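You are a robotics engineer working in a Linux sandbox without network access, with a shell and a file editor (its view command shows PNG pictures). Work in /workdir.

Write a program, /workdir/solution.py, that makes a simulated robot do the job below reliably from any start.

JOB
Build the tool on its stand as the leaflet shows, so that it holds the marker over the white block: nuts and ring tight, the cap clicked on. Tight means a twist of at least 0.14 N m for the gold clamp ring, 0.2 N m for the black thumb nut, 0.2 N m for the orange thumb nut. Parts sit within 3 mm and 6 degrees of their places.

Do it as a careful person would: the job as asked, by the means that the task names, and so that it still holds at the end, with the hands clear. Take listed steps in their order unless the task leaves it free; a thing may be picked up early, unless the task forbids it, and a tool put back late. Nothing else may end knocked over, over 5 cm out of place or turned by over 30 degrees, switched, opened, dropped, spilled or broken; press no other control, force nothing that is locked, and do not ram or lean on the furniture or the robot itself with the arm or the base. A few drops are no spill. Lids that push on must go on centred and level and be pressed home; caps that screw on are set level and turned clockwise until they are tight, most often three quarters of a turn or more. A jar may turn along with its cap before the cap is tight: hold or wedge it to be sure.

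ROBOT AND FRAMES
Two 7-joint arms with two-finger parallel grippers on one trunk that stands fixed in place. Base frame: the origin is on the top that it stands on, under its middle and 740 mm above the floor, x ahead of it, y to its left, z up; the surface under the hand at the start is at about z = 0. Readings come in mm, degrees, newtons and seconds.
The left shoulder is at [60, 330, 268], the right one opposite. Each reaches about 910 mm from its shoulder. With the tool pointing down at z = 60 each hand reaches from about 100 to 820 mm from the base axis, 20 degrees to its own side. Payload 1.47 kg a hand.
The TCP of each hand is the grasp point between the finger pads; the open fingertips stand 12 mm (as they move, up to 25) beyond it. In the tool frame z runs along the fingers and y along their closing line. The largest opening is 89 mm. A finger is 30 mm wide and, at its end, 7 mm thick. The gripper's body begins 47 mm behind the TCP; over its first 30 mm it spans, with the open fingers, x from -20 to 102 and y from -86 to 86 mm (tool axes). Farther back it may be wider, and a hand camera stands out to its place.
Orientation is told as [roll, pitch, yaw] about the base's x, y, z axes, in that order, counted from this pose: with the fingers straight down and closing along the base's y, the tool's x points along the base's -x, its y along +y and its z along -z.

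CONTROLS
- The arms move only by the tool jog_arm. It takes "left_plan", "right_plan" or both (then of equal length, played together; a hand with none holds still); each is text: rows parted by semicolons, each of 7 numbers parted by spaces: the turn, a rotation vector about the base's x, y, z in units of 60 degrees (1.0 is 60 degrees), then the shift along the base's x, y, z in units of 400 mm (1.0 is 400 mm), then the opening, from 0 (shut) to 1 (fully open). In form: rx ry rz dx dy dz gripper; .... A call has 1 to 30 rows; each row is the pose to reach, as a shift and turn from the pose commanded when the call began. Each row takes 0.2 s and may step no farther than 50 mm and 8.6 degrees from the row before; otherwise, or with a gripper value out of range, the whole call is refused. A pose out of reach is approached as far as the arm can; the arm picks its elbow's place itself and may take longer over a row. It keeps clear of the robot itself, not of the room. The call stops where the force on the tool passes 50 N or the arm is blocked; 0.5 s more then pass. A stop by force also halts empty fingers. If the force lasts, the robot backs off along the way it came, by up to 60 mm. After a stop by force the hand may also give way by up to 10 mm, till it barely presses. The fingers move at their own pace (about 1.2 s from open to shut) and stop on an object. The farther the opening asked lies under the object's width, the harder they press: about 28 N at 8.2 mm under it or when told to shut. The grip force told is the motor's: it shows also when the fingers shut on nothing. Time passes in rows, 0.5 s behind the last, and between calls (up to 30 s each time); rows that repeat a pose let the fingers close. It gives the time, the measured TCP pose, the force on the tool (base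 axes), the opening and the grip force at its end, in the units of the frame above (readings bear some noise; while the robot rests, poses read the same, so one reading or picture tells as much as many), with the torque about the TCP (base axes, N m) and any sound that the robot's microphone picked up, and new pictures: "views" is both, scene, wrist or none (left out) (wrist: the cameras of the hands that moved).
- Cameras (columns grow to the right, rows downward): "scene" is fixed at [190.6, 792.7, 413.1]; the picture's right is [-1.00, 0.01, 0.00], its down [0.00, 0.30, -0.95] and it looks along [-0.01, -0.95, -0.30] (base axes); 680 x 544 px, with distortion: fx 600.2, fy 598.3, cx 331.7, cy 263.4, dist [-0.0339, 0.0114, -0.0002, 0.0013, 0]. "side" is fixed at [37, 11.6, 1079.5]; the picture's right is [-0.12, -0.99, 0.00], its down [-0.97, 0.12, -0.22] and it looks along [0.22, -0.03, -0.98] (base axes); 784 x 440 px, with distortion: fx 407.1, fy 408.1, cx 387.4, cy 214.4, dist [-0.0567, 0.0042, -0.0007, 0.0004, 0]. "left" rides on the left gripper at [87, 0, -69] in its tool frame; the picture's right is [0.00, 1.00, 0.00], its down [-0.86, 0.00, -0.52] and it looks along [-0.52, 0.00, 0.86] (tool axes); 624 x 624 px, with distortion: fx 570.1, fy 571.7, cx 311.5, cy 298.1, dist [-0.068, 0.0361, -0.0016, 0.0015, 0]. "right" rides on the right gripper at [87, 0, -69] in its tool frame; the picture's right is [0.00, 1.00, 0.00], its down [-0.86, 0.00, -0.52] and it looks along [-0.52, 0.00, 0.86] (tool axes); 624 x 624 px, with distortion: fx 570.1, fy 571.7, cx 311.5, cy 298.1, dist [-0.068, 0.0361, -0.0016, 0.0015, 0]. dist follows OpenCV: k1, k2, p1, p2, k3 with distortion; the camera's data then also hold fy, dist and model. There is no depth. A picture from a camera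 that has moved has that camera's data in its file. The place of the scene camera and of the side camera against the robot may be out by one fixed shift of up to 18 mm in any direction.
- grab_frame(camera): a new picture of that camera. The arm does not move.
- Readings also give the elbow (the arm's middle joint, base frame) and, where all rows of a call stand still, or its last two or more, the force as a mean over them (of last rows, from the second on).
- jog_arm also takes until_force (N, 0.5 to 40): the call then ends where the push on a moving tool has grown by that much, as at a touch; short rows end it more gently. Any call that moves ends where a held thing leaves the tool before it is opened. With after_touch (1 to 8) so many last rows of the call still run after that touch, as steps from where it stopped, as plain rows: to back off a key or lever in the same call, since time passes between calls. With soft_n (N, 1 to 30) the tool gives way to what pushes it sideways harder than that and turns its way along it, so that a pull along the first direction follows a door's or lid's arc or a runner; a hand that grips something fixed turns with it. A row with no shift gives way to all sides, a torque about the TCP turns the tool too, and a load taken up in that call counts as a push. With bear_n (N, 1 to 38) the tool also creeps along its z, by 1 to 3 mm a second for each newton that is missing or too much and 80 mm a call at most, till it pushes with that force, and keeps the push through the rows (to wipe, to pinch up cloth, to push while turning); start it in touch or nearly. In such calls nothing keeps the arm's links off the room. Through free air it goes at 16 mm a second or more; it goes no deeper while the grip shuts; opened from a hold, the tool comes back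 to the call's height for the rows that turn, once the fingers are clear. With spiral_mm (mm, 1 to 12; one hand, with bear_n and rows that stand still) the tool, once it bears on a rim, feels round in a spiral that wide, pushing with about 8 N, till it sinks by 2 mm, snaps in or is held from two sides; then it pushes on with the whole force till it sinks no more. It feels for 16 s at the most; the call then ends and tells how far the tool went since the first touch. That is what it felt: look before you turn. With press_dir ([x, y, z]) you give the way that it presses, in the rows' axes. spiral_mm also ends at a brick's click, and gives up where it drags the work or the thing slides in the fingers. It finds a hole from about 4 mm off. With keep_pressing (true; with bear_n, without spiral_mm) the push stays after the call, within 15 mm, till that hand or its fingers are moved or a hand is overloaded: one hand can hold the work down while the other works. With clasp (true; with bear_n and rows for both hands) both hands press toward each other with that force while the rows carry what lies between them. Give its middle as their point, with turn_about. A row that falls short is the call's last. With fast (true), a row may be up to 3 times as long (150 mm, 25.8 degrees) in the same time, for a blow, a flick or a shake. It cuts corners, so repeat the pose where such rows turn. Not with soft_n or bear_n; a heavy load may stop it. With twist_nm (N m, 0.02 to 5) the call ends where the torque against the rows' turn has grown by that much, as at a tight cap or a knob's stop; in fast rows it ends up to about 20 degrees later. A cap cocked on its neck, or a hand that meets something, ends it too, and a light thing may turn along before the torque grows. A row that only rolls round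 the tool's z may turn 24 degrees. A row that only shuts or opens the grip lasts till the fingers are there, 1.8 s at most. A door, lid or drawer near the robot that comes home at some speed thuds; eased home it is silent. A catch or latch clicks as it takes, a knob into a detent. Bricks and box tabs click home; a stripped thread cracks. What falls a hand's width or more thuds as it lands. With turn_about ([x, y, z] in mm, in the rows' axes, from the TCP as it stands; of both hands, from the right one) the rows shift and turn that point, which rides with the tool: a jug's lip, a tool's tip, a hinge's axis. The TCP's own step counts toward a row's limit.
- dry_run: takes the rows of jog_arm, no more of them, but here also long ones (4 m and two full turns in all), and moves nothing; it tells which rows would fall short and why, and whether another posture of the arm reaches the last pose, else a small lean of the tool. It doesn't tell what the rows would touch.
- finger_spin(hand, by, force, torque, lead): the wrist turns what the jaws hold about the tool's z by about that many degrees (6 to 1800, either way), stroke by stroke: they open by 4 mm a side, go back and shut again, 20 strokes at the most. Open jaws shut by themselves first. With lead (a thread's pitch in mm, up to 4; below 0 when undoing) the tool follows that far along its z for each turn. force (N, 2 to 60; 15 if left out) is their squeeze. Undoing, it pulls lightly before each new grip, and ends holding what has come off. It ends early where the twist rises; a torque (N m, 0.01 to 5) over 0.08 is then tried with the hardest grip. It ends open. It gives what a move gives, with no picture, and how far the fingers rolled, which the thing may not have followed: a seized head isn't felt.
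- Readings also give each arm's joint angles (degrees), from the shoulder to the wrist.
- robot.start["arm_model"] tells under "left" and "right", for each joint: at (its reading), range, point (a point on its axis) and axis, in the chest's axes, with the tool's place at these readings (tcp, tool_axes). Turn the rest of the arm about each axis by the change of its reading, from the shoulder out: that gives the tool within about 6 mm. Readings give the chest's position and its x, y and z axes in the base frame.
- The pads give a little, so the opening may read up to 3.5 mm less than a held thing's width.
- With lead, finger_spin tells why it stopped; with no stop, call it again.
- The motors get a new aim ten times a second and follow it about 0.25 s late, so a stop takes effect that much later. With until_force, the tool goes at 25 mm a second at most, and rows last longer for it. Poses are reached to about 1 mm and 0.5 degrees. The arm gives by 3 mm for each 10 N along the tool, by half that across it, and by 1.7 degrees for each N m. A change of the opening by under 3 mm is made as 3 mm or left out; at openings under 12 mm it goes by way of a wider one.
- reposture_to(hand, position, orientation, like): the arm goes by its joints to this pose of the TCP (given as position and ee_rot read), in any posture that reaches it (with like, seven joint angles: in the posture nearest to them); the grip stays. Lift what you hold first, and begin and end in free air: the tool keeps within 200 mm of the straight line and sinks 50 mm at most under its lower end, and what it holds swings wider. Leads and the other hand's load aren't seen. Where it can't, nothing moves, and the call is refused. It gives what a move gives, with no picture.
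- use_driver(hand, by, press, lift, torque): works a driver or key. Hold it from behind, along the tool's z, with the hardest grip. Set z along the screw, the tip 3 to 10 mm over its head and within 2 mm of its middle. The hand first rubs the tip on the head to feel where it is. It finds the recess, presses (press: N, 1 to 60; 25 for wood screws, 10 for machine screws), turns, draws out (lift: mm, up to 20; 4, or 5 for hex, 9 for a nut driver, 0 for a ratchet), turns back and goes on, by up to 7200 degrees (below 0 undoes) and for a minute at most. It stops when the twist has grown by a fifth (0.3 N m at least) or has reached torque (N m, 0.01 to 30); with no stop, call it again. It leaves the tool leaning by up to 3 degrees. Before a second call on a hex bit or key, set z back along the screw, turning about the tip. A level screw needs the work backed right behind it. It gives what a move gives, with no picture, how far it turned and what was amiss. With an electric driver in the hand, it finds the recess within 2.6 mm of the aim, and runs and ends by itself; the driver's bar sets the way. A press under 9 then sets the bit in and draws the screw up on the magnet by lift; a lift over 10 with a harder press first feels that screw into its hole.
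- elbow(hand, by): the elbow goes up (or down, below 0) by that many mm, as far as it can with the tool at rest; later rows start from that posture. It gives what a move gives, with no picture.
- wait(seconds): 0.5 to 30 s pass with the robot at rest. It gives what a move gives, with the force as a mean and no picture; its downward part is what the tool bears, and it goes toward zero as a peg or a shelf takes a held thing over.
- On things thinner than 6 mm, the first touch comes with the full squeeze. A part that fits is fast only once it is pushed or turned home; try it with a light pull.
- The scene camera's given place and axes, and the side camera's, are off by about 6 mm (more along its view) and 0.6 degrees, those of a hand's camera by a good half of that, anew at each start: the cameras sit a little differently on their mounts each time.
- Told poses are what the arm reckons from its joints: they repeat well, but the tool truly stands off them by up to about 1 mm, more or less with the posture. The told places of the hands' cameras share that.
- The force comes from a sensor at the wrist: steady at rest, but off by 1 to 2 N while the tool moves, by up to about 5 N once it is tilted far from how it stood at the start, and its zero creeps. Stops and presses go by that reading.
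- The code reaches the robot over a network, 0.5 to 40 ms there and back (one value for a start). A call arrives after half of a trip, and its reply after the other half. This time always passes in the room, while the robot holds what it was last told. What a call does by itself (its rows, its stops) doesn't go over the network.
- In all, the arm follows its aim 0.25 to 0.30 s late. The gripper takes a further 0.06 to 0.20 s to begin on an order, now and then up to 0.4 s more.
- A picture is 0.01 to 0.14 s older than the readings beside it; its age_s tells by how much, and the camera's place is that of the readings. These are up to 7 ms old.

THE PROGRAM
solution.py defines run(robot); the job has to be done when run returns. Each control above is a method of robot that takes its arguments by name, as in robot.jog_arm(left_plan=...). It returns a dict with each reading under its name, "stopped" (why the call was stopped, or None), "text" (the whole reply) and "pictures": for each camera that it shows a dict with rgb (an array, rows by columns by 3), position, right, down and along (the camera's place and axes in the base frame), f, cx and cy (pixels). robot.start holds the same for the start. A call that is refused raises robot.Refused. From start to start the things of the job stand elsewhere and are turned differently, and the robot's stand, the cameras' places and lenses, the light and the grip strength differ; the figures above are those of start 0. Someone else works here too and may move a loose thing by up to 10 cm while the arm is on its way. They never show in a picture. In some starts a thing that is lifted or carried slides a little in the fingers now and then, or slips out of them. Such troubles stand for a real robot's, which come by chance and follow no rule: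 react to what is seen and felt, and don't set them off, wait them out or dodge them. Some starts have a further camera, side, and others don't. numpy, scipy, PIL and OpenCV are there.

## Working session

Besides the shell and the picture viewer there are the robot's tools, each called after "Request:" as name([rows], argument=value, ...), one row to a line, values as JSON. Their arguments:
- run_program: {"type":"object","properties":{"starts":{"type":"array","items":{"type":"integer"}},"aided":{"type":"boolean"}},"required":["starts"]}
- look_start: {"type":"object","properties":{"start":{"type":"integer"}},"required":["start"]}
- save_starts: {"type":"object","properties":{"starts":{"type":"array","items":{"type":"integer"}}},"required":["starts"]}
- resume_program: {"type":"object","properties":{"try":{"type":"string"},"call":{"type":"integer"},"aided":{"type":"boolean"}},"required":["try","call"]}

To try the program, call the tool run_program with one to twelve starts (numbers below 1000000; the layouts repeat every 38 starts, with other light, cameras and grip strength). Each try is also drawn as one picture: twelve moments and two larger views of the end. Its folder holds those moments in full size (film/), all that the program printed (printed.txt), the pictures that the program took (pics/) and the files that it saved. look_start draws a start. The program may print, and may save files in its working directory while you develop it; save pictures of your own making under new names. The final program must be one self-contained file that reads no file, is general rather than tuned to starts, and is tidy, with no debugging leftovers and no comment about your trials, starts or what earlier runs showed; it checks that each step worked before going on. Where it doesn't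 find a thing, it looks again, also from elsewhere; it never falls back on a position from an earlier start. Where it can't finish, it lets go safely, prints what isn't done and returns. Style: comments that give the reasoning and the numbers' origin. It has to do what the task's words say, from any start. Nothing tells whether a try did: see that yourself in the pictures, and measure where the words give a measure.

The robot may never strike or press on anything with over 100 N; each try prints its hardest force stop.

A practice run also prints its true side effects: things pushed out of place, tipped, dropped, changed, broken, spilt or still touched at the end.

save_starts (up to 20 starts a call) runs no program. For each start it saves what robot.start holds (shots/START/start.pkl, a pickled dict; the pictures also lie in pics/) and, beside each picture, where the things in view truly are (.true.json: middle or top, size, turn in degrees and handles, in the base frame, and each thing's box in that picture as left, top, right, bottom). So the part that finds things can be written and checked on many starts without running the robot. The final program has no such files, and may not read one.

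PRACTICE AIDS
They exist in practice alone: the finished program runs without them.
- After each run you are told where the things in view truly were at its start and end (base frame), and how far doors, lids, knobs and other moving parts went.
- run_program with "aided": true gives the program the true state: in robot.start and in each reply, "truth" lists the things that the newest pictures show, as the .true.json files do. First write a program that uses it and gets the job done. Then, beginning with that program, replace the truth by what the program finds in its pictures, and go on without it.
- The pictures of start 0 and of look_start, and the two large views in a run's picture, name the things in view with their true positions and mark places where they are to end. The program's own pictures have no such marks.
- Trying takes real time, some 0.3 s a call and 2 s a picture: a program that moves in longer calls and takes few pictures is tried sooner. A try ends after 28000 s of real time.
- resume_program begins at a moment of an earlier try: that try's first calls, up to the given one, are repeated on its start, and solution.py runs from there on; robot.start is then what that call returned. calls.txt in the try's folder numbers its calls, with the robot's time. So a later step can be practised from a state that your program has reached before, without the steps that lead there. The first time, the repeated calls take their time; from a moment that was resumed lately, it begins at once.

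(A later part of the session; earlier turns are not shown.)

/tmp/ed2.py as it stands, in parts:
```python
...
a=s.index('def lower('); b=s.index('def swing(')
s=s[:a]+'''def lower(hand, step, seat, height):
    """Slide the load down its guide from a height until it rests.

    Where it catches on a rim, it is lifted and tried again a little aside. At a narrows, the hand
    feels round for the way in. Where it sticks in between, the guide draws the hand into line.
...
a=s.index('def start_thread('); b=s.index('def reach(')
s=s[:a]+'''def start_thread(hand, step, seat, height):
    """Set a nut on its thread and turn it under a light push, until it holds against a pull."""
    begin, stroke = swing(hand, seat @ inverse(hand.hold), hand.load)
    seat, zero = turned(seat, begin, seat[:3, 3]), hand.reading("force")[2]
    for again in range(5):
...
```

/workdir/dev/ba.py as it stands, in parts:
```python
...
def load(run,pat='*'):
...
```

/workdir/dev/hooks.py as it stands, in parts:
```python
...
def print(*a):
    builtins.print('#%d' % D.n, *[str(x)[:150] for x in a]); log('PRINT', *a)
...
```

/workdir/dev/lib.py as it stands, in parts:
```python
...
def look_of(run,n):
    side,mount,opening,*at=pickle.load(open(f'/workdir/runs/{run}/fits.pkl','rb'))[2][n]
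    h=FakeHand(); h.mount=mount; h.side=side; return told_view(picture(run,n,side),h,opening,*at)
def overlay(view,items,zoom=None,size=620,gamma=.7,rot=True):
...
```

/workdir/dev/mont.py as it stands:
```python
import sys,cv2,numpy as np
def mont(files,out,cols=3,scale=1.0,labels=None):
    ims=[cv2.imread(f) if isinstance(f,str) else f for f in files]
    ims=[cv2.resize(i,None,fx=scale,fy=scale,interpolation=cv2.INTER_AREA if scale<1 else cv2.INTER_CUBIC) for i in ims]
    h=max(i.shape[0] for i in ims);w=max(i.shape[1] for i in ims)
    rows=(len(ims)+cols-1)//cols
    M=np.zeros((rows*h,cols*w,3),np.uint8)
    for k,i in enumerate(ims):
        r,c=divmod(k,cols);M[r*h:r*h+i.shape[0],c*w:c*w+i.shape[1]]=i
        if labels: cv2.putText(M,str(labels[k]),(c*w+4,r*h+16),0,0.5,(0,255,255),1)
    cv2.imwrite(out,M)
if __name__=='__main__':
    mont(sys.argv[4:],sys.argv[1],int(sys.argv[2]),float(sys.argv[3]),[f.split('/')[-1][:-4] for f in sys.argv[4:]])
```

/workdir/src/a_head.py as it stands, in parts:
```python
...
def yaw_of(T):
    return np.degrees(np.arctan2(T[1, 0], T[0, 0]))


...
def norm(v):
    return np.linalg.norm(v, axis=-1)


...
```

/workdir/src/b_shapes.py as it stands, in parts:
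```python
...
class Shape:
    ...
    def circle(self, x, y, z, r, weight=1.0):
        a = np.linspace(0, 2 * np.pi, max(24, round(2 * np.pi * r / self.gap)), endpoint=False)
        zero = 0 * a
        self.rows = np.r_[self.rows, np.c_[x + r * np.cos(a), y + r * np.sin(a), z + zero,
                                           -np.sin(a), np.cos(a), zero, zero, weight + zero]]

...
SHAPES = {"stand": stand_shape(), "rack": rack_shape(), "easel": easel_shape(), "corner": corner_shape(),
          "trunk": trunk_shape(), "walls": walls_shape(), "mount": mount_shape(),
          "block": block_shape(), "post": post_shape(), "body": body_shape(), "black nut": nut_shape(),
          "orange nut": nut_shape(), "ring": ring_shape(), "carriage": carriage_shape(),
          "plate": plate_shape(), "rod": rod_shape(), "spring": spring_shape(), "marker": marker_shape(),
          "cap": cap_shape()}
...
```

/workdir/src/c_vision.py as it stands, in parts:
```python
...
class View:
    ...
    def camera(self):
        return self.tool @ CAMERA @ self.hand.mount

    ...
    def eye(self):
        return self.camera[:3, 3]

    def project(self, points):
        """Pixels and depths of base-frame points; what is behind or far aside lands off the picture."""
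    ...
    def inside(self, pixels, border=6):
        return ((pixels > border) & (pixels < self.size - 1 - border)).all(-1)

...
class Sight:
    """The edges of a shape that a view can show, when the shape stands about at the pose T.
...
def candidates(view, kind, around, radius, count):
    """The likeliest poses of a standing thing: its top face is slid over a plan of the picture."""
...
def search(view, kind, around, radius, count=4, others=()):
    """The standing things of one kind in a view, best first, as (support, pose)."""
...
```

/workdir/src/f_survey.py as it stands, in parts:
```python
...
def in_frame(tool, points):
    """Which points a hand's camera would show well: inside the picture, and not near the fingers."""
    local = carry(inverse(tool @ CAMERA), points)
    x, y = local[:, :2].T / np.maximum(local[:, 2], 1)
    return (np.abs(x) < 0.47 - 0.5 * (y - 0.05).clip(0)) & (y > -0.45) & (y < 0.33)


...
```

```bash
cd /workdir; cat dev/hooks.py; cat dev/r1.py; cat dev/fake.py; cat dev/lg.sh; cat dev/sf.py; ls runs/033_start20 runs/033_start20/pics | head -60
```

```text
# ---- development hooks
import pickle, time, base64, traceback, sys, io, builtins
np.set_printoptions(precision=2, suppress=True, linewidth=220)
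class D: n = 0; cell = None; file = None; fits = []; t0 = time.time(); looks = []; truth = {}; robot = None; steps = []; model = None; cams = {}; before = None
def log(*a):
    if D.file is None: D.file = open('log.txt', 'w')
    builtins.print(*[round(float(x), 2) if isinstance(x, (float, np.floating)) else x for x in a], file=D.file, flush=True)
def print(*a):
    builtins.print('#%d' % D.n, *[str(x)[:150] for x in a]); log('PRINT', *a)
def P(T):
    return None if T is None else '[%.1f %.1f %.1f y%.1f t%.1f]' % (*T[:3, 3], yaw_of(T), tilt_of(T))
_call = Cell.call
def _logged_call(self, control, **k):
    D.cell = self
    if D.before: k = D.before(self, control, k)
    try: r = _call(self, control, **k)
    except Trouble as e:
        D.n += 1; log('  #%d' % D.n, control, 'REFUSED', e); raise
    D.n += 1
    side = k.get('hand') or k.get('camera') or ('left' if 'left_plan' in k else 'right')
    if control == 'grab_frame':
        if 'truth' in r: D.truth[D.n] = r['truth']
        log('  #%d look %s' % (D.n, side)); return r
    extra = {a: b for a, b in k.items() if not a.endswith('_plan') and a not in ('views', 'hand', 'position', 'orientation', 'like', 'press_dir')}
    if control == 'dry_run': log('  #%d dry' % D.n, r['text'][:200]); return r
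    known = ('time_s', 'chest', 'left_', 'right_')
    more = [l for l in r['text'].split('\n') if l and not l.startswith(known) and 'joints allow' not in l]
    log('  #%d t%.0f/%.0f %s %s' % (D.n, r['time_s'], time.time() - D.t0, control[:3], side[0]), len(k.get(side + '_plan', '').split(';')), extra or '', r[side + '_position'], r[side + '_ee_rot'],
        'F', r[side + '_force'], 'M', r[side + '_torque'], 'w', r[side + '_grip_width'], r[side + '_gripper_force'], *more)
    return r
Cell.call = _logged_call
_look = Hand.look
def _numbered_look(self):
    v = _look(self); v.n = D.n; D.looks.append(D.n); D.cams[D.n] = (self.side, self.mount.copy(), v.opening, v.tool[:3, 3].copy()); return v
Hand.look = _numbered_look
KIND = {id(s): k for k, s in SHAPES.items()}
def note(view, who, shape, T0, T, s, **more):
    D.fits.append(dict(n=getattr(view, 'n', 0), side=view.hand.side, mount=view.hand.mount.copy(), opening=view.opening, who=who, kind=KIND.get(id(shape)), T0=T0, T=T, sup=s, **{'riders': [], 'others': [], **more}))
_fit = fit
def fit(view, shape, T, free=ON_TABLE, reaches=(6, 4, 3, 2, 2), others=(), axes=None, riders=()):
    R, s = _fit(view, shape, T, free, reaches, others, axes, riders)
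    who = sys._getframe(1).f_code.co_name
    if who not in ('search', '<listcomp>', 'calibrate'):
        A = (np.eye(4) if axes is None else axes)[:3, :3]
        log('    fit', who, KIND.get(id(shape)), 'sup %.2f' % s, 'd', A.T @ (carry(R, shape.middle) - carry(T, shape.middle)), A.T @ turn_between(T, R))
        note(view, who, shape, T, R, s, free=free, axes=axes, reaches=reaches, riders=[(KIND.get(id(a)), b) for a, b in riders], others=[(KIND.get(id(a)), b) for a, b in others])
    return R, s
_search = search
def search(view, kind, around, radius, count=4, others=()):
    r = _search(view, kind, around, radius, count, others)
    if radius < 300:
        log('    search', kind, radius, [(round(float(s), 2), (T[:2, 3] - around).round(1).tolist()) for s, T in r])
        for s, T in r[:1]: note(view, 'search', SHAPES[kind], T, T, s, others=[(KIND.get(id(a)), b) for a, b in others])
    return r
_polish = polish
def polish(clues, shape, T, *a, **k):
    s, R = _polish(clues, shape, T, *a, **k)
    who = sys._getframe(1).f_code.co_name
    if who not in ('best_pose', '<listcomp>'):
        log('    polish', who, KIND.get(id(shape)), '%.2f' % s, P(T), '->', P(R))
        for c in clues: note(c.view, who, shape, T, R, s)
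    return s, R
_best_pose = best_pose
def best_pose(clues, kind, centre):
    s, T = _best_pose(clues, kind, centre); log('    best_pose', kind, centre, '%.2f' % s, P(T))
    for c in clues if T is not None else (): note(c.view, 'best%d' % len(D.fits), SHAPES[kind], T, T, s)
    return s, T
_leads = leads
def leads(*a):
    r = _leads(*a); log('    leads', [(round(float(m), 2), p.round().tolist(), int(v)) for m, p, v in r]); return r
_plan = plan
def plan(cell, step, starts, relays=None):
    if relays is not None: return _plan(cell, step, starts, relays)
    t = time.time(); r = cost, thing, pick, spot = _plan(cell, step, starts)
    log('  PLAN %s cost %.1f (%.1fs)' % (step.kind, cost, time.time() - t), *(() if pick is None else (pick.hand.side, 'pick %.1f pitch %d graze %s open %.0f' % (pick.cost, pick.pitch, pick.grazing, pick.opening), 'thing', P(thing.pose), 'spot', P(spot))))
    return r
def _announce(name):
    f = globals()[name]
    def g(*a, **k):
        log(' >', name, *[getattr(x, 'kind', '') for x in a if hasattr(x, 'kind')]); return f(*a, **k)
    globals()[name] = g
for _name in ('find', 'set_down', 'install', 'tighten', 'press_home', 'check', 'true_up', 'recover', 'lower'): _announce(_name)
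_find = find
def find(cell, thing):
    snapshot(cell, D.steps, 'find%d' % D.n)
    _find(cell, thing); log('  FOUND', thing.kind, P(thing.pose), 'middle', thing.middle, 'in rack' * bool(thing.base)); builtins.print('#%d found' % D.n, thing.kind, P(thing.pose))
CLASSES = {c.__name__: c for c in (Thing, Step, Hand, Cell, Pick, Arm)}
class Saver(pickle.Pickler):
    def persistent_id(self, o):
        if isinstance(o, type) and CLASSES.get(o.__name__) is o: return 'c', o.__name__
        if isinstance(o, Shape): return 's', KIND[id(o)]
        if o is D.robot: return 'r', 0
class Loader(pickle.Unpickler):
    def persistent_load(self, p):
        return CLASSES[p[1]] if p[0] == 'c' else SHAPES[p[1]] if p[0] == 's' else D.robot
def snapshot(cell, steps, name):
    keep = cell.readings; cell.readings = {k: v for k, v in keep.items() if k not in ('pictures', 'truth')}
    f = io.BytesIO(); Saver(f).dump((cell, [{k: s.__dict__[k] for k in ('thing', 'turned', 'begun')} for s in steps])); cell.readings = keep
    pickle.dump(dict(n=D.n, blob=f.getvalue(), done=getattr(D, 'done', 0)), open('state_%s.pkl' % name, 'wb'))
    pickle.dump((D.fits, D.looks, D.cams), open('fits.pkl', 'wb')); pickle.dump(D.truth, open('truth.pkl', 'wb'))
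def restore(robot, st):
    D.robot = robot; cell, saved = Loader(io.BytesIO(st['blob'])).load()
    steps = leaflet(cell.stand)
    for s, d in zip(steps, saved): s.__dict__.update(d)
    D.n, D.done = st['n'], st['done']
    return cell, steps

def run(robot):
    steps = []; D.robot = robot; D.done = 0
    try:
        if STATE:
            cell, steps = restore(robot, pickle.loads(base64.b64decode(STATE)))
        else:
            cell = Cell(robot); Survey(cell).run()
            steps = leaflet(cell.stand)
            for t in cell.things: log(t.kind, P(t.pose), 'LOST' * t.lost)
        D.steps = steps
        for k, step in list(enumerate(steps))[D.done:LAST]:
            snapshot(cell, steps, k); log('STEP', k, step.kind, 'at call', D.n)
            do_step(cell, step); D.done = k + 1
        print('built')
    except Exception as e:
        log(traceback.format_exc()); print('ENDED at step %d' % D.done, repr(e))
    if steps: snapshot(cell, steps, 'end')
    for h in cell.hands:
        log(h.side, h.mount[:3, 3], turn_between(np.eye(4), h.mount))
        if D.done == 17: cell.make_way(h)
"""a kinematic stand-in for the robot, for planning checks"""
import sys,io; sys.path.insert(0,'/workdir/dev')
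from lib import *
class Refused(Exception): pass
class Fake:
    Refused=Refused
    def __init__(s,i):
        s.start=pickle.load(open(f'/workdir/shots/{i%38}/start.pkl','rb')); s.r=dict(s.start)
        s.arm={h:Arm(s.start['arm_model'][h],pose(*s.start['chest position'])) for h in('left','right')}; s.n=0
    def setq(s,h,q,T):
        s.r=dict(s.r); s.r[h+'_joint angles']=list(q); s.r[h+'_position']=list(T[:3,3]); s.r[h+'_ee_rot']=list(Rotation.from_matrix((T@DOWN)[:3,:3]).as_euler('xyz',degrees=True)); s.r['stopped']=None; s.n+=1
        return s.r
    def reposture_to(s,hand,position,orientation,like): return s.setq(hand,like,pose(*position,*orientation[::-1])@DOWN)
    def jog_arm(s,**k):
        h='left' if 'left_plan' in k else 'right'; row=np.array(k[h+'_plan'].split(';')[-1].split(),float)
        T=pose(*s.r[h+'_position'],*s.r[h+'_ee_rot'][::-1])@DOWN; T=twisted(T,np.r_[row[3:6]*400,np.radians(row[:3]*60)],T[:3,3])
        Q=s.arm[h].postures(T); q=Q[norm(Q-s.r[h+'_joint angles']).argmin()]; s.setq(h,q,T); s.r[h+'_grip_width']=row[6]*88.8; return s.r
    def dry_run(s,**k): return {'stopped':None}
    def grab_frame(s,camera): return {'pictures':s.start['pictures']}
def load_state(run,name):
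    st=pickle.load(open(f'/workdir/runs/{run}/state_{name}.pkl','rb')); r=Fake(int(run.split('start')[1]))
    class Loader(pickle.Unpickler):
        def persistent_load(self,p): return m.__dict__[p[1]] if p[0]=='c' else SHAPES[p[1]] if p[0]=='s' else r
    cell,saved=Loader(io.BytesIO(st['blob'])).load(); r.r.update(cell.readings)
    for h in cell.hands: r.arm[h.side]=h.arm
    steps=leaflet(cell.stand)
    for s,d in zip(steps,saved): s.__dict__.update(d)
    return cell,steps
def P(T): return None if T is None else '[%.1f %.1f %.1f y%.1f t%.1f]' % (*T[:3, 3], yaw_of(T), tilt_of(T))
np.set_printoptions(precision=2,suppress=True,linewidth=200)
#!/bin/bash
# lg.sh run from-pattern [n]
awk "/$2/{f=1} f" /workdir/runs/$1/log.txt | grep -v "genexpr\|^  File\|^    [a-z~^]* *[a-z_.]*(\|~~~\|^Traceback" | sed 's/, /,/g; s/stopped in row/STOP/; s/(left hand): //; s/(right hand): //; s/the force on the tool changed by as.*/force/' | cut -c1-${W:-190} | head -${3:-60}
"""sf.py run [call numbers...]: overlay of the logged fits -> view/a.png"""
from lib import *
from mont import mont
run=sys.argv[1]; fits,looks,cams=pickle.load(open(f"/workdir/runs/{run}/fits.pkl","rb")); ims=[];lab=[]
zoom=int(os.environ.get('Z',40)); size=int(os.environ.get('S',400))
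for a in sys.argv[2:]:
    n=int(a.rstrip('r')); F=[f for f in fits if f['n']==n]
    if a.endswith('r') or not F:
        ims.append(cv2.resize(cv2.rotate((255*(picture(run,n,'')['rgb'][:,:,::-1]/255.)**.7).astype(np.uint8),cv2.ROTATE_180),(size,size),interpolation=cv2.INTER_AREA)); lab.append(a); continue
    last={}
    for f in F: last[f['who'],f['kind']]=f
    for f in last.values():
        ims.append(overlay(view_of(run,f),[(f['kind'],f['T'])]+[(k,f['T']@inverse(f['T0'])@T) for k,T in f['riders']],zoom,size)); lab.append(f"{n} {f['who']} {f['kind']} {f['sup']:.2f}")
mont(ims,'/workdir/view/a.png',min(len(ims),int(os.environ.get('C',4))),1,lab)
runs/033_start20:
calls.txt
film
film.png
fits.pkl
log.txt
pics
printed.txt
solution.py
state_0.pkl
state_end.pkl
state_find81.pkl
truth.pkl

runs/033_start20/pics:
000_left.json
000_left.png
000_right.json
000_right.png
000_scene.json
000_scene.png
000_side.json
000_side.png
007_left.json
007_left.png
009_left.json
009_left.png
012_left.json
012_left.png
015_left.json
015_left.png
018_left.json
018_left.png
022_right.json
022_right.png
025_right.json
025_right.png
028_right.json
028_right.png
031_right.json
031_right.png
034_right.json
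034_right.png
036_right.json
036_right.png
042_left.json
042_left.png
044_left.json
044_left.png
053_right.json
053_right.png
056_right.json
056_right.png
058_right.json
058_right.png
068_left.json
068_left.png
072_left.json
072_left.png
075_left.json
```

```bash
cd /workdir; cat src/c_vision.py
```

```text
# ---------------------------------------------------------------- pictures

# The hand camera's told place in the tool frame; its columns are right, down and along.
CAMERA = np.array([[0, -0.85514, -0.5184, 87], [1, 0, 0, 0], [0, -0.5184, 0.85514, -69], [0, 0, 0, 1.0]])


class View:
    """A hand camera's picture. hand.mount corrects the camera's told place on the hand.

    The place that comes with a picture is about 1 mm off the frame in which
    the tool is read and moved, so it is reckoned from the tool's instead.
    """

    def __init__(self, picture, hand, opening):
        self.hand, self.opening = hand, opening
        self.rgb = np.asarray(picture["rgb"])
        self.tool = pose(*hand.reading("position"))
        self.tool[:3, :3] = Rotation.from_matrix(
            np.c_[picture["right"], picture["down"], picture["along"]] @ CAMERA[:3, :3].T).as_matrix()
        self.focal = np.array([picture["f"], picture.get("fy", picture["f"])])
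        self.centre = np.array([picture["cx"], picture["cy"]])
        self.dist = np.array(picture.get("dist", np.zeros(5)))
        self.size = np.array(self.rgb.shape[1::-1])

    @property
    def camera(self):
        return self.tool @ CAMERA @ self.hand.mount

    @property
    def eye(self):
        return self.camera[:3, 3]

    def project(self, points):
        """Pixels and depths of base-frame points; what is behind or far aside lands off the picture."""
        local = carry(inverse(self.camera), points)
        depth = local[..., 2]
        x, y = (np.clip(local[..., k] / np.maximum(depth, 1), -0.9, 0.9) for k in (0, 1))
        k1, k2, p1, p2 = self.dist[:4]
        r2 = x * x + y * y
        radial = 1 + k1 * r2 + k2 * r2 * r2
        bent = np.stack([x * radial + 2 * p1 * x * y + p2 * (r2 + 2 * x * x),
                         y * radial + p1 * (r2 + 2 * y * y) + 2 * p2 * x * y], -1)
        return np.where(depth[..., None] > 10, bent * self.focal + self.centre, -500), depth

    def inside(self, pixels, border=6):
        return ((pixels > border) & (pixels < self.size - 1 - border)).all(-1)

    def fingers(self):
        """The fingers as solids in the tool frame, a little oversize."""
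        grow = np.array([[-1.0, -0.7, -1.0], [1.0, 0.7, 1.0]])
        return [faces_of(list(itertools.product(*(box + grow).T))) for box in hand_boxes(self.opening)[:6]]

    def behind_fingers(self, points):
        to_tool = inverse(self.tool)
        return blocked(self.fingers, carry(to_tool, points), carry(to_tool, self.eye), 0)

    def open_mask(self):
        """1 where the picture shows the room, 0 on the fingers and just beside them."""
        mask = np.ones(self.rgb.shape[:2], np.uint8)
        for box in hand_boxes(self.opening)[:6]:
            corners = carry(self.tool, list(itertools.product(*box.T)))
            cv2.fillConvexPoly(mask, cv2.convexHull(self.project(corners)[0].astype(np.int32)), 0)
        return cv2.erode(mask, np.ones((25, 25), np.uint8))

    def smooth(self):
        return cv2.GaussianBlur(self.rgb.astype(np.float32), (0, 0), 0.8)

    def slopes(self):
        """Colour steps per pixel across and down, in units of the picture's own grain."""
        slopes = [cv2.Sobel(self.smooth, cv2.CV_32F, dx, 1 - dx) / 8 for dx in (1, 0)]
        grain = max(float(np.median(norm(slopes[0][::3, ::3]))), 0.7)
        return [s / grain for s in slopes]

    def field(self):
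        """The sharp edges; dividing by a blurred copy takes the soft shadows out."""
        return edge_field(100 * (self.smooth + 20) / (cv2.GaussianBlur(self.smooth, (0, 0), 3) + 20), 0.3)

    def gold_field(self, gap):
        """The outline of yellow things, with gaps of so many pixels filled: a spring is ragged and full of glints."""
        red, green, blue = (self.smooth + 8).transpose(2, 0, 1)
        disc = cv2.getStructuringElement(cv2.MORPH_ELLIPSE, (int(gap) | 1,) * 2)
        gold = cv2.morphologyEx(np.minimum(red, 1.2 * green) / blue, cv2.MORPH_CLOSE, disc)
        return edge_field(np.dstack([100 * gold] * 2), 0.3)

    def table_colour(self):
        """The table is the large bluish area."""
        pixels = self.smooth[::6, ::6].reshape(-1, 3)
        blueness = (pixels[:, 2] - pixels[:, 0]) / (pixels.sum(1) + 60)
        return np.median(pixels[blueness >= np.percentile(blueness, 70)], 0)

    def colours(self, points):
        """The colours at those of the points that are in the picture."""
        pixels = self.project(points)[0]
        column, row = pixels[self.inside(pixels, 1)].round().astype(int).T
        return self.smooth[row, column]

    def edge_offsets(self, pixels, normals, reach):
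        """For each pixel, how far along its normal the likeliest edge lies, and how clear it is (0 to 1)."""
        steps = np.arange(-reach - 0.5, reach + 0.75, 0.5)
        along = np.c_[-normals[:, 1], normals[:, 0]]
        rise = sideways = 0
        for aside in (-1.5, 0, 1.5):
            grid = (pixels[:, None] + steps[:, None] * normals[:, None] + aside * along[:, None]).astype(np.float32)
            dx, dy = (cv2.remap(s, grid, None, cv2.INTER_CUBIC) / 3 for s in self.slopes)
            rise = rise + dx * normals[:, None, :1] + dy * normals[:, None, 1:]
            sideways = sideways + dx * along[:, None, :1] + dy * along[:, None, 1:]
        rise, sideways = norm(rise), norm(sideways)
        inner = rise[:, 1:-1]
        peaks = (inner >= rise[:, :-2]) & (inner > rise[:, 2:]) & (sideways[:, 1:-1] < 0.5 * inner + 0.7)
        merit = peaks * np.sqrt(inner) * np.exp(-0.75 * (steps[1:-1] / reach) ** 2)
        row, best = np.arange(len(pixels)), merit.argmax(1)
        before, peak, after = (rise[row, best + k] for k in range(3))
        found = merit[row, best] > 0
        offset = steps[best + 1] + 0.25 * (before - after) / np.minimum(before - 2 * peak + after, -1e-6)
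        return np.where(found, offset, 0), found * np.clip((peak - 1.3) / 3, 0, 1)


class Sight:
    """The edges of a shape that a view can show, when the shape stands about at the pose T.

    others are (shape, pose) pairs that may stand in the way.
    """

    def __init__(self, view, shape, T, others=()):
        self.view = view
        points = shape.outline(carry(inverse(T), view.eye))
        world = carry(T, points)
        pixels, depth = view.project(world)
        free = ~blocked(shape.solids, points, carry(inverse(T), view.eye))
        keep = free & view.inside(pixels)
        if shape is not OPEN_FINGERS:
            keep[keep] = ~view.behind_fingers(world[keep])
        for other, there in others:
            back = inverse(there)
            keep[keep] = ~blocked(other.solids, carry(back, world[keep]), carry(back, view.eye), -0.7)
        # An edge counts by its length in the picture, up to 2.5 pixels for each point.
        step = norm(view.project(world + 0.1 * shape.edges[:, 3:6] @ T[:3, :3].T)[0] - pixels) * 10
        keep &= step > 0.25 * view.focal[0] / np.maximum(depth, 1)
        self.points, self.tangents = points[keep], shape.edges[keep, 3:6]
        self.weight = (shape.edges[:, 7] * np.minimum(step * shape.gap / 2.5, 1))[keep]
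        self.share = shape.edges[keep, 7].sum() / max(shape.edges[free, 7].sum(), 1e-9)

    def measure(self, T, reach):
        world = carry(T, self.points)
        pixels, depth = self.view.project(world)
        tangent = self.view.project(world + 0.1 * self.tangents @ T[:3, :3].T)[0] - pixels
        normals = np.c_[-tangent[:, 1], tangent[:, 0]] / np.maximum(norm(tangent), 1e-9)[:, None]
        return (world, pixels, depth, normals) + self.view.edge_offsets(pixels, normals, reach)

    def equations(self, T, centre, reach):
        """Normal equations for the twist about the centre that lays the edges on the picture's."""
        if len(self.points) < 6:
            return np.zeros((6, 6)), np.zeros(6)
        world, pixels, depth, normals, offset, clear = self.measure(T, reach)
        view = self.view
        scaled = normals * view.focal
        push = np.c_[scaled, -(normals * (pixels - view.centre)).sum(1)] / depth[:, None] @ view.camera[:3, :3].T
        jacobian = np.c_[push, np.cross(world - centre, push)]
        weight = self.weight * clear / (1 + (offset / (0.4 * reach)) ** 2) ** 2
        return jacobian.T @ (jacobian * weight[:, None]), jacobian.T @ (weight * offset)

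    def backing(self, T, reach=2):
        """The weight of those edges that the picture bears out."""
        if len(self.points) < 6:
            return 0.0
        offset, clear = self.measure(T, reach)[4:]
        return float(self.weight @ (np.minimum(2 * clear, 1) * (np.abs(offset) < 0.6 * reach)))

    def support(self, T):
        return self.backing(T) / (self.weight.sum() + 1e-9)


ON_TABLE = (20, 20, 0.01, 0.005, 0.005, 20)      # how far a standing thing's pose is free: mm, then degrees


def fit(view, shape, T, free=ON_TABLE, reaches=(6, 4, 3, 2, 2), others=(), axes=None, riders=()):
    """Lay the shape on the edges in the view. Returns its pose and the edges' support (0 to 1).

    free is the spread expected about T, in the base's axes or in the given ones. The search
    along each edge's normal narrows by the reaches (pixels). riders are (shape, pose) pairs
    that move with the shape.
    """
    centre = carry(T, shape.middle)
    frame = np.kron(np.eye(2), np.eye(3) if axes is None else axes[:3, :3])
    prior = frame @ np.diag(np.r_[free[:3], np.radians(free[3:])] ** -2.0) @ frame.T
    group, moved, sights = [(shape, T), *riders], np.zeros(6), []
    for turn, reach in enumerate(reaches):
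        if turn % 2 == 0:
            sights = [Sight(view, *member, [*others, *group[:k], *group[k + 1:]]) for k, member in enumerate(group)]
        for _ in range(2):
            A, b = prior.copy(), -prior @ moved
            for sight, (_, at) in zip(sights, group):
                more_A, more_b = sight.equations(at, centre + moved[:3], reach)
                A, b = A + more_A, b + more_b
            step = np.linalg.solve(A, b)
            group = [(member, twisted(at, step, centre + moved[:3])) for member, at in group]
            moved += step
    supports = [sight.support(at) for sight, (_, at) in zip(sights, group)]
    return group[0][1], float(np.average(supports, weights=[sight.weight.sum() + 1e-9 for sight in sights]))


def edge_field(image, blur):
    """Edge directions as complex numbers of twice their angle: length 1 on a clear edge, 0 on none."""
    image = cv2.GaussianBlur(np.sqrt(image + 8), (0, 0), 0.7)
    dx, dy = cv2.Sobel(image, cv2.CV_32F, 1, 0), cv2.Sobel(image, cv2.CV_32F, 0, 1)
    real, imaginary = (dx * dx - dy * dy).sum(2), 2 * (dx * dy).sum(2)
    power = np.hypot(real, imaginary)
    # Only the crest of an edge counts, so that a strong edge is no wider than a faint one.
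    scale = 1 / (cv2.dilate(power, np.ones((3, 3), np.uint8)) + max(12 * np.median(power[power > 0]), 1.5))
    return cv2.GaussianBlur(real * scale, (0, 0), blur) + 1j * cv2.GaussianBlur(imaginary * scale, (0, 0), blur)


# For the search, each kind's top face: its height, the grid's pitch, and the turns to try.
TOP_FACES = {"stand": (12, 3.0, np.arange(-111, -68, 1.5)), "rack": (20, 2.5, np.arange(-150, -29, 2.5)),
             "easel": (3, 3.0, np.arange(-12, 13, 1.5)),
             "mount": (24.3, 1.5, [0]), "block": (35, 2.0, np.arange(0, 180, 6)),
             "post": (75, 1.0, np.arange(0, 90, 9)), "body": (13.8, 2.0, np.arange(0, 180, 4)),
             "black nut": (14.5, 1.0, [0]), "orange nut": (14.5, 1.0, [0]), "ring": (15, 1.0, [0]),
             "carriage": (29.7, 1.5, np.arange(0, 360, 7.5)), "plate": (11.9, 1.5, np.arange(0, 90, 6))}
# The turns that look alike to that search; the whole model then tells them apart.
LOOK_ALIKE = {"mount": range(0, 180, 20), "block": (0, 180), "body": (0, 180), "plate": (0, 90, 180, 270)}


def top_face(kind):
    """The level edges of the top face, about their own middle; and that middle."""
    edges = SHAPES[kind].edges
    slack = 6 if kind == "block" else 1
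    edges = edges[(np.abs(edges[:, 2] - TOP_FACES[kind][0]) < slack) & (np.abs(edges[:, 5]) < 0.5)]
    if kind == "mount":
        edges = edges[norm(edges[:, :2]) > 20]
    middle = (edges[:, :2].min(0) + edges[:, :2].max(0)) / 2
    return edges[:, :2] - middle, np.arctan2(edges[:, 4], edges[:, 3]), middle


def candidates(view, kind, around, radius, count):
    """The likeliest poses of a standing thing: its top face is slid over a plan of the picture."""
    height, pitch, yaws = TOP_FACES[kind]
    points, angles, middle = top_face(kind)
    size = fft.next_fast_len(int(2 * (radius + norm(points).max() + norm(middle)) / pitch))
    axis = (np.arange(size) - size // 2) * pitch
    x, y = np.meshgrid(around[0] + axis, around[1] + axis)
    pixels, depth = view.project(np.stack([x, y, np.full_like(x, height)], -1))
    pixels = pixels.astype(np.float32)
    valid = cv2.remap(view.open_mask, pixels, None, cv2.INTER_NEAREST) * (depth < 750)
    if valid.sum() < 50:
        return []
    coarse = pitch * view.focal[0] / np.median(depth[valid > 0])
    source = cv2.GaussianBlur(view.smooth, (0, 0), 0.35 * coarse) if coarse > 1.3 else view.smooth
    plan = cv2.remap(source, pixels, None, cv2.INTER_LINEAR, borderMode=cv2.BORDER_REPLICATE)
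    field = edge_field(plan * valid[..., None].astype(np.float32), 0.9)
    spectrum = fft.fft2((field * cv2.erode(valid, np.ones((9, 9), np.uint8))).astype(np.complex64))
    best, best_yaw = np.full((size, size), -1, np.float32), np.zeros((size, size))
    for yaw in yaws:
        column, row = (points @ pose(yaw=yaw)[:2, :2].T / pitch).round().astype(int).T
        stamp = np.zeros((size, size), np.complex64)
        np.add.at(stamp, (row, column), -np.exp(2j * (angles + np.radians(yaw))) / len(points))
        score = fft.ifft2(spectrum * fft.fft2(stamp).conj()).real
        best_yaw[score > best] = yaw
        best = np.maximum(best, score)
    apart = 2 * int(9 / pitch) + 1
    peak = (best == cv2.dilate(best, np.ones((apart, apart), np.uint8))) & (best > 0.13)
    rows, columns = np.nonzero(peak & (np.hypot(x - around[0], y - around[1]) < radius + norm(middle)))
    order = np.argsort(-best[rows, columns])[:count]
    return [[pose(x[r, c], y[r, c], 0, best_yaw[r, c] + turn) @ pose(*-middle) for turn in LOOK_ALIKE.get(kind, (0,))]
            for r, c in zip(rows[order], columns[order])]


def patch(x0, x1, y0, y1, z):
    return np.array([(x, y, z) for x in np.linspace(x0, x1, 5) for y in np.linspace(y0, y1, 5)])


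# Spots on each kind that show its own colour from above.
SWATCHES = {"stand": patch(-30, 60, -25, 45, 12), "rack": patch(-105, 60, 15, 25, 20), "mount": hoop(19, 24.3),
            "easel": patch(3, 5, -200, 200, 10),
            "block": patch(-25, 10, -15, 15, 38), "post": hoop(5.3, 75), "body": patch(-75, -40, -12, 12, 13.8),
            "black nut": hoop(8, 15), "orange nut": hoop(8, 15), "ring": hoop(9.6, 15),
            "carriage": patch(-33, -18, -7, 7, 29.7), "plate": patch(-3, 18, -8, 8, 11.9),
            "rod": hoop(1, 60), "spring": hoop(3, 17), "marker": hoop(2, 110), "cap": hoop(3, 30)}


def coloured_like(view, kind, colours):
    """Which of the colours fit a kind of thing. Shares of red, green and blue bear any light."""
    red, green, blue = colours = np.moveaxis(colours + 3, -1, 0)
    light = colours.sum(0) / view.table_colour.sum()
    warm = np.log(red / blue) - np.log(view.table_colour[0] / view.table_colour[2])
    if kind in ("orange nut", "marker", "cap"):
        return (red > 1.55 * green) & (red > (2 if kind == "orange nut" else 1.5) * blue)
    if kind == "ring":
        return (green > 1.5 * blue) & (0.95 * green < red) & (red < 1.55 * green)
    if kind == "spring":
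        return (warm > 0.25) & (red < 1.55 * green)
    if kind == "plate":
        return (green > 1.35 * red) & (green > blue)
    if kind == "rack":
        return (red > 1.1 * green) & (1.1 * green > 1.2 * blue)
    if kind == "rod":       # a mirror
        return warm < 0.6
    grey = (colours.max(0) < 1.45 * colours.min(0)) & (warm > 0.08)
    return grey & (light < 0.75 if kind in ("black nut", "mount") else light > 0.45)


def right_colour(view, kind, T):
    colours = view.colours(carry(T, SWATCHES[kind]))
    return len(colours) > 4 and coloured_like(view, kind, np.median(colours, 0))


def striped_end(view, T):
    """How much redder the block is near its +x end than near the other."""
    def redness(sign):
        colours = view.colours(carry(T, [(sign * x, y, 39) for x in np.arange(16, 29) for y in (-8, 0, 8)]))
        return np.mean(colours[:, 0] / (colours[:, 1] + 5)) if len(colours) else 1.0
    return redness(1) - redness(-1)


def ends_on_table(view, T):
    """Whether paper gives way to table at each lower corner of the easel that is in view, and one is."""
    def blueness(x, y, z):
        points = carry(T, [(x, y, z)])
        colours = view.colours(points[~view.behind_fingers(points)]) + 3
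        return np.log(colours[0, 2] / colours[0, 0] * view.table_colour[0] / view.table_colour[2]) if len(colours) else None
    corners = [(blueness(5, 200 * side, 12), blueness(12, 232 * side, 0)) for side in (-1, 1)]
    return (any(None not in corner for corner in corners)
            and all((paper is None or paper < -0.1) and (table is None or table > -0.12) for paper, table in corners))


def search(view, kind, around, radius, count=4, others=()):
    """The standing things of one kind in a view, best first, as (support, pose)."""
    shape, found = SHAPES[kind], []
    for turns in candidates(view, kind, around, radius, count):
        if not any(right_colour(view, kind, T) for T in turns):
            continue
        if kind == "block":
            turns = [max(turns, key=lambda T: striped_end(view, T))]
        if kind == "easel":     # only its lower edge was matched, and that slides along itself
            slides = [turns[0] @ pose(y=y) for y in range(-240, 241, 8)]
            turns = sorted((T for T in slides if ends_on_table(view, T)),
                           key=lambda T: -Sight(view, shape, T).backing(T, 5))[:2]
            if not turns:
                continue
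        # The search is good to about 3 mm, which is more pixels in a near picture.
        reach = int(np.clip(3 * view.focal[0] / norm(turns[0][:3, 3] - view.eye), 4, 10))
        tries = [fit(view, shape, T, reaches=(reach, 3), others=others) for T in turns]
        T, support = fit(view, shape, max(tries, key=lambda t: t[1])[0], reaches=(3, 2, 2), others=others)
        if kind == "block" and striped_end(view, T) < 0.08:
            continue
        if right_colour(view, kind, T):
            found.append((support * min(1.0, 0.4 + Sight(view, shape, T).share), T))
    return sorted(found, key=lambda f: -f[0])
```

```bash
cd /workdir; grep -v "^  #.*\(jog\|rep\)" runs/033_start20/log.txt | cut -c1-220 | head -90; cat dev/lib.py
```

```text
  #5 look left
  #7 look left
  #9 look left
  #11 look left
  #13 look left
  #16 look right
  #18 look right
  #20 look right
  #22 look right
  #24 look right
  #26 look right
  #30 look left
  #32 look left
  #39 look right
  #41 look right
  #43 look right
  #51 look left
  #54 look left
  #56 look left
  #59 look left
  #63 look right
  #65 look right
  #67 look right
  #70 look left
  #72 look left
  #74 look left
  #77 look right
  #79 look right
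  #81 look right
trunk [0.0 0.0 0.0 y0.0 t0.0] 
stand [290.1 -65.5 -0.0 y-90.0 t0.0] 
corner [603.1 -535.5 0.0 y0.0 t0.0] 
corner [603.1 401.5 0.0 y0.0 t0.0] 
easel [-49.5 -299.2 -0.0 y-3.9 t0.0] 
rack [402.0 -339.1 -0.0 y-94.3 t0.0] 
ring [236.5 -407.1 0.0 y-0.0 t0.0] 
orange nut [127.4 167.6 -0.0 y-0.2 t0.0] 
block [398.4 -550.5 -0.0 y-145.1 t0.0] 
black nut [436.7 105.5 -0.0 y-4.1 t0.0] 
black nut [356.1 331.8 -0.0 y-6.1 t0.0] 
carriage [559.6 -337.1 -0.0 y-74.2 t0.0] 
mount [410.3 -140.9 -0.0 y150.2 t0.0] 
post [406.7 -51.8 0.0 y5.5 t0.0] 
body [292.7 276.4 -0.0 y85.6 t0.0] 
post [214.4 130.4 0.0 y-3.6 t0.0] 
walls [290.1 -65.5 0.0 y0.0 t0.0] 
rod [409.1 -244.3 4.0 y-94.3 t0.0] 
rod [406.1 -284.2 4.0 y-94.3 t0.0] 
spring [403.5 -319.1 20.0 y-94.3 t0.0] 
spring [400.8 -354.0 20.0 y-94.3 t0.0] 
cap [398.2 -388.9 20.0 y-94.3 t0.0] 
marker [395.2 -428.8 23.0 y-94.3 t0.0] 
plate [290.1 -65.5 -0.0 y-90.0 t0.0] LOST
STEP 0 mount at call 81
 > find plate
  #84 look right
  #86 look right
  #88 look right
    leads [(0.22, [550.0, -226.0, 5.0], 1), (0.18, [60.0, -81.0, 5.0], 1), (0.13, [415.0, -141.0, 100.0], 2), (0.11, [420.0, -66.0, 100.0], 2), (0.11, [475.0, -21.0, 16.0], 2), (0.1, [540.0, -116.0, 5.0], 1)]
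  #90 look right
  #92 look right
  #94 look right
    leads [(0.18, [555.0, -121.0, 70.0], 3), (0.17, [560.0, -226.0, 28.0], 3), (0.15, [600.0, -116.0, 5.0], 3), (0.13, [575.0, -191.0, 100.0], 3), (0.12, [540.0, -81.0, 45.0], 3), (0.12, [590.0, -246.0, 5.0], 3)]
    best_pose plate [ 560.15 -225.54   28.  ] 0.00 None
    best_pose plate [ 575.15 -190.54  100.  ] 0.00 None
    best_pose plate [ 590.15 -245.54    5.  ] 0.00 None
  #97 look right
  #101 look right
  #103 look right
    leads [(0.17, [65.0, -81.0, 5.0], 1), (0.13, [85.0, -46.0, 70.0], 2), (0.12, [-55.0, -31.0, 100.0], 2), (0.11, [-55.0, -186.0, 45.0], 3), (0.1, [-35.0, -151.0, 70.0], 2), (0.1, [-10.0, -121.0, 100.0], 2)]
    best_pose plate [ 85.15 -45.54  70.  ] 0.00 None
  #105 look right
  #107 look right
  #109 look right
    leads [(0.21, [560.0, -226.0, 45.0], 3), (0.2, [560.0, -121.0, 70.0], 3), (0.17, [545.0, 54.0, 70.0], 3), (0.14, [660.0, -136.0, 45.0], 3), (0.13, [580.0, -176.0, 100.0], 3), (0.13, [535.0, -21.0, 45.0], 3)]
    best_pose plate [ 560.15 -120.54   70.  ] 0.00 None
    best_pose plate [ 580.15 -175.54  100.  ] 0.00 None
  #111 look right
  #113 look right
  #115 look right
    leads [(0.27, [520.0, 89.0, 45.0], 3), (0.25, [550.0, 54.0, 70.0], 3), (0.2, [555.0, -116.0, 70.0], 2), (0.18, [585.0, 54.0, 16.0], 3), (0.17, [580.0, -146.0, 28.0], 2), (0.15, [540.0, -81.0, 45.0], 3)]
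    best_pose plate [520.15  89.46  45.  ] 0.00 None
    best_pose plate [550.15  54.46  70.  ] 0.00 None
    best_pose plate [585.15  54.46  16.  ] 0.00 None
  #119 look right
  #121 look right
  #123 look right
    leads [(0.25, [560.0, -221.0, 45.0], 3), (0.25, [560.0, -116.0, 70.0], 3), (0.15, [555.0, -76.0, 16.0], 3), (0.14, [550.0, -151.0, 16.0], 3), (0.13, [530.0, -21.0, 45.0], 3), (0.13, [600.0, -166.0, 45.0], 3)]
    best_pose plate [ 560.15 -115.54   70.  ] 0.00 None
    best_pose plate [555.15 -75.54  16.  ] 0.00 None
"""loads the src parts as one module namespace"""
import glob,sys,types,pickle,os,json
m=types.ModuleType('sol')
for f in sorted(glob.glob('/workdir/src/[a-y]_*.py')): exec(compile(open(f).read(),f,'exec'),m.__dict__)
globals().update({k:v for k,v in m.__dict__.items() if not k.startswith('__')})
class FakeHand:
    def __init__(s,e=np.zeros(6)):
        s.at=None; s.mount=np.eye(4); s.mount[:3,3]=e[:3]; s.mount[:3,:3]=Rotation.from_rotvec(e[3:],degrees=True).as_matrix()
    def reading(s,name): return s.at
def told_view(p,h,opening=88.8,at=None):
    class H:
        side=getattr(h,'side','')
        def reading(s,n): return np.array(p['position'])-np.c_[p['right'],p['down'],p['along']]@CAMERA[:3,:3].T@CAMERA[:3,3] if at is None else at
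    v=View(p,H(),opening); v.hand=h; return v
def look_of(run,n):
    side,mount,opening,*at=pickle.load(open(f'/workdir/runs/{run}/fits.pkl','rb'))[2][n]
    h=FakeHand(); h.mount=mount; h.side=side; return told_view(picture(run,n,side),h,opening,*at)
def overlay(view,items,zoom=None,size=620,gamma=.7,rot=True):
    im=(255*(view.rgb[:,:,::-1]/255.)**gamma).astype(np.uint8); P=[]
    for it in items:
        sh,T=it[:2]; sh=SHAPES[sh] if isinstance(sh,str) else sh
        s=Sight(view,sh,T); P.append(view.project(carry(T,s.points))[0])
    A=np.concatenate(P) if P else np.zeros((0,2))
    if zoom and len(A): lo=A.min(0)-zoom; hi=A.max(0)+zoom
    else: lo=np.zeros(2); hi=view.size
    z=size/max(hi-lo); im=cv2.warpAffine(im,np.array([[z,0,-z*lo[0]],[0,z,-z*lo[1]]]),(size,size),flags=cv2.INTER_CUBIC)
    for k,p in enumerate(P):
        for u in (p-lo)*z: cv2.circle(im,(int(u[0]*16),int(u[1]*16)),12,[(0,0,255),(0,255,0),(255,0,255),(0,255,255)][k%4],-1,cv2.LINE_AA,4)
    return cv2.rotate(im,cv2.ROTATE_180) if rot else im
NAMES={'block mount':'mount','white sample block':'block','profile post':'post','tool body':'body','marker carriage':'carriage','green spring plate':'plate','black thumb nut':'black nut','orange thumb nut':'orange nut','gold clamp ring':'ring','guide rod':'rod','coil spring':'spring','tracing marker':'marker','red pen cap':'cap'}
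def truth(i):
    T={}
    for c in ['side','scene','left','right']:
        for t in json.load(open(f'/workdir/shots/{i%38}/pics/000_{c}.true.json'))['things']:
            T[(t['name'],tuple(t['centre']))]=(NAMES[t['name']],np.array(t['centre']),t['yaw'])
    return list(T.values())
def picture(run,n,side):
    looks=pickle.load(open(f'/workdir/runs/{run}/fits.pkl','rb'))[1]
    f=sorted(glob.glob(f'/workdir/runs/{run}/pics/*.json'),key=lambda f:int(os.path.basename(f).split('_')[0]))[looks.index(n)-len(looks)][:-5]
    p=json.load(open(f+'.json')); p['rgb']=cv2.imread(f+'.png')[:,:,::-1].copy(); return p
def view_of(run,f):
    v=look_of(run,f['n']); v.hand.mount=f['mount']; return v
```

```bash
cd /workdir; cat > dev/t30.py <<'E'
from lib import *
from mont import mont
run='033_start20'; fits,looks,cams=pickle.load(open(f"runs/{run}/fits.pkl","rb"))
p=np.array([[64,-101,12.]]); ims=[];lab=[]
for n in looks[:45]:
    v=look_of(run,n); px,d=v.project(p)
    if v.inside(px,0)[0]:
        r=search(v,'plate',p[0,:2],60)
        c=candidates(v,'plate',p[0,:2],60,4)
        print(n,v.hand.side,px.round(),d.round(),v.eye.round(),in_frame(v.tool,p),[(round(s,2),T[:2,3].round()) for s,T in r],[t[0][:2,3].round() for t in c])
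        im=(255*(v.rgb[:,:,::-1]/255.)**.7).astype(np.uint8).copy(); cv2.circle(im,tuple(px[0].astype(int)),40,(0,0,255),1)
        ims.append(cv2.resize(cv2.rotate(im,cv2.ROTATE_180),(400,400),interpolation=cv2.INTER_AREA)); lab.append(str(n))
mont(ims[:12],'/workdir/view/a.png',4,1,lab[:12])
E
PYTHONPATH=dev python dev/t30.py
```

```text
Traceback (most recent call last):
  File "/workdir/dev/t30.py", line 1, in <module>
    from lib import *
  File "/workdir/dev/lib.py", line 4, in <module>
    for f in sorted(glob.glob('/workdir/src/[a-y]_*.py')): exec(compile(open(f).read(),f,'exec'),m.__dict__)
                                                           ~~~~^^^^^^^^^^^^^^^^^^^^^^^^^^^^^^^^^^^^^^^^^^^^^
  File "/workdir/src/a_head.py", line 15, in <module>
    import cv2
ModuleNotFoundError: No module named 'cv2'
```

```bash
cd /workdir; python dev/t30.py
```

```text
5 left [[400. 512.]] [693.] [515. 284. 470.] [False] [(0.94, array([  53., -102.]))] [array([  54., -102.]), array([ 80., -68.])]
7 left [[573. 586.]] [769.] [517. 583. 464.] [False] [] []
13 left [[620. 484.]] [661.] [338. 483. 463.] [False] [] []
16 right [[161. 538.]] [717.] [ 515. -583.  470.] [False] [(0.93, array([  62., -104.]))] [array([  62., -104.]), array([ 100., -134.])]
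20 right [[ 58. 211.]] [487.] [ 336. -197.  468.] [ True] [(0.96, array([  64., -102.]))] [array([  64., -102.])]
24 right [[205. 383.]] [585.] [ 335. -384.  469.] [ True] [(0.96, array([  63., -102.]))] [array([  62., -102.]), array([ 90., -66.])]
30 left [[ 72. 444.]] [424.] [375.  79. 320.] [False] [(0.48, array([ 74., -93.]))] [array([ 74., -94.])]
43 right [[355. 507.]] [470.] [456. -66. 326.] [False] [(0.96, array([  64., -102.]))] [array([  64., -102.]), array([100., -64.])]
54 left [[559. 306.]] [535.] [349. 139. 463.] [ True] [(0.96, array([  64., -101.]))] [array([  64., -101.]), array([ 91., -65.])]
72 left [[560. 309.]] [536.] [349. 139. 464.] [ True] [(0.96, array([  64., -101.]))] [array([  64., -101.]), array([ 91., -65.])]
88 right [[360. 549.]] [435.] [456. -67. 283.] [False] [(0.96, array([  65., -101.]))] [array([  66., -101.]), array([103., -62.])]
97 right [[334. 329.]] [321.] [143.  62. 278.] [ True] [(0.99, array([  64., -101.]))] [array([  64., -101.])]
101 right [[295. 283.]] [418.] [ -19. -214.  406.] [ True] [(0.99, array([  64., -102.]))] [array([  64., -101.])]
103 right [[334. 284.]] [418.] [ 194. -160.  405.] [ True] [(0.99, array([  64., -101.]))] [array([  64., -101.])]
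```

```bash
cd /workdir; cat > dev/t31.py <<'E'
from lib import *
from mont import mont
run='033_start20'; fits,looks,cams=pickle.load(open(f"runs/{run}/fits.pkl","rb"))
ims=[];lab=[]
for n in looks[:29]:
    view=look_of(run,n)
    ahead = view.eye[:2] + 250 * view.camera[:2, 2] / norm(view.camera[:2, 2])
    for s,T in search(view,'easel',ahead,330):
        print(n,round(s,2),T[:2,3].round(),round(yaw_of(T),1),round(Sight(view,SHAPES['easel'],T).share,2))
        if s>0.5: ims.append(overlay(view,[('easel',T)],None,400)); lab.append(f'{n} {s:.2f}')
mont(ims[:12],'/workdir/view/a.png',4,1,lab[:12])
E
python dev/t31.py; grep -h "^easel\|^stand" runs/033_*/log.txt runs/032_*/log.txt runs/031_*/log.txt | paste - - 
```

```text
5 0.41 [ 342. -239.] 0.9 0.55
5 0.39 [ 335. -239.] -1.0 0.53
5 0.35 [ 343. -168.] 1.4 0.77
5 0.34 [ 336. -195.] -0.2 0.68
11 0.67 [520. 798.] 0.0 0.58
11 0.59 [520. 557.] -0.1 0.99
13 0.43 [-52. 178.] -0.3 0.87
13 0.43 [-52. 178.] -0.3 0.87
13 0.43 [-52. 178.] -0.3 0.87
13 0.43 [-50. 173.] 0.7 0.88
20 0.34 [ -48. -516.] 2.5 0.85
20 0.32 [ -51. -532.] -0.3 1.0
20 0.32 [ -52. -533.] -0.3 1.0
20 0.32 [ -53. -533.] -0.6 1.0
24 0.14 [230.  -9.] -0.5 0.77
24 0.14 [224.  -6.] 2.1 0.73
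24 0.14 [225.  -5.] 2.0 0.73
24 0.13 [225.  -7.] 1.6 0.75
26 1.0 [ -49. -300.] -3.7 0.63
26 0.53 [ -50. -276.] 0.5 0.63
32 0.0 [ 230. -124.] 0.0 0.0
32 0.0 [ 230. -128.] 0.0 0.0
32 0.0 [ 230. -128.] 0.0 0.0
32 0.0 [ 230. -124.] 0.0 0.0
41 0.0 [ 230. -123.] 0.0 0.0
41 0.0 [ 230. -127.] 0.0 0.0
41 0.0 [ 230. -123.] 0.0 0.0
41 0.0 [ 230. -127.] 0.0 0.0
43 0.09 [348. 194.] -1.5 0.57
43 0.0 [ 347. -150.] 0.0 0.0
43 0.0 [ 347. -185.] 0.0 0.0
54 0.4 [ 231. -112.] 0.1 0.67
54 0.29 [ 227. -117.] -0.3 0.68
59 0.88 [415. 794.] 0.2 0.49
59 0.88 [415. 794.] 0.2 0.49
65 0.5 [ 370. -249.] -3.9 0.48
70 0.8 [-49. 204.] 2.4 1.0
70 0.8 [-49. 204.] 2.4 1.0
70 0.0 [-49. 208.] 3.0 1.0
70 0.0 [-49. 209.] 2.6 1.0
72 0.41 [ -50. -142.] 1.4 0.79
72 0.4 [ 231. -120.] 1.0 0.69
72 0.37 [ 232. -116.] 2.4 0.73
74 0.96 [483. -46.] -1.7 0.85
74 0.93 [483. -43.] -1.7 0.85
stand [291.2 34.7 -0.0 y-90.1 t0.0] 	easel [511.3 116.8 -0.0 y0.2 t0.0] 
stand [290.4 235.5 -0.0 y-89.9 t0.0] 	easel [501.1 359.0 0.0 y-3.3 t0.0] 
stand [290.0 -64.2 0.0 y-90.1 t0.0] 	easel [532.5 46.5 0.0 y-1.2 t0.0] 
stand [290.3 34.5 -0.0 y-90.1 t0.0] 	easel [505.5 106.5 0.0 y0.9 t0.0] 
stand [290.0 34.4 -0.0 y-90.0 t0.0] 	easel [517.0 11.4 -0.0 y1.5 t0.0] 
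stand [289.5 -66.1 -0.0 y-90.3 t0.0] 	easel [510.5 40.9 0.0 y5.7 t0.0] 
stand [290.1 -65.5 -0.0 y-90.0 t0.0] 	easel [-49.5 -299.2 -0.0 y-3.9 t0.0] 
stand [289.7 34.7 -0.0 y-89.9 t0.0] 	easel [499.8 98.0 -0.0 y1.9 t0.0] 
stand [290.7 35.0 0.0 y-90.1 t0.0] 	easel [515.2 155.1 0.0 y-0.8 t0.0] 
stand [289.9 -14.7 -0.0 y-90.0 t0.0] 	easel [522.8 78.2 -0.0 y0.1 t0.0] 
stand [240.7 -15.5 -0.0 y-89.9 t0.0] 	easel [461.1 71.4 0.0 y1.5 t0.0] 
stand [289.6 -65.6 0.0 y-89.9 t0.0] 	easel [500.0 -96.8 0.0 y-5.6 t0.0] 
stand [290.1 -14.9 -0.0 y-89.9 t0.0] 	easel [514.1 -7.6 -0.0 y2.0 t0.0] 
stand [291.4 34.7 -0.0 y-89.9 t0.0] 	easel [510.9 115.7 -0.0 y-0.1 t0.0] 
stand [290.4 235.7 -0.0 y-90.0 t0.0] 	easel [501.3 361.2 0.0 y-3.1 t0.0] 
stand [290.1 35.0 -0.0 y-89.9 t0.0] 	easel [501.2 105.2 0.0 y-4.5 t0.0] 
```

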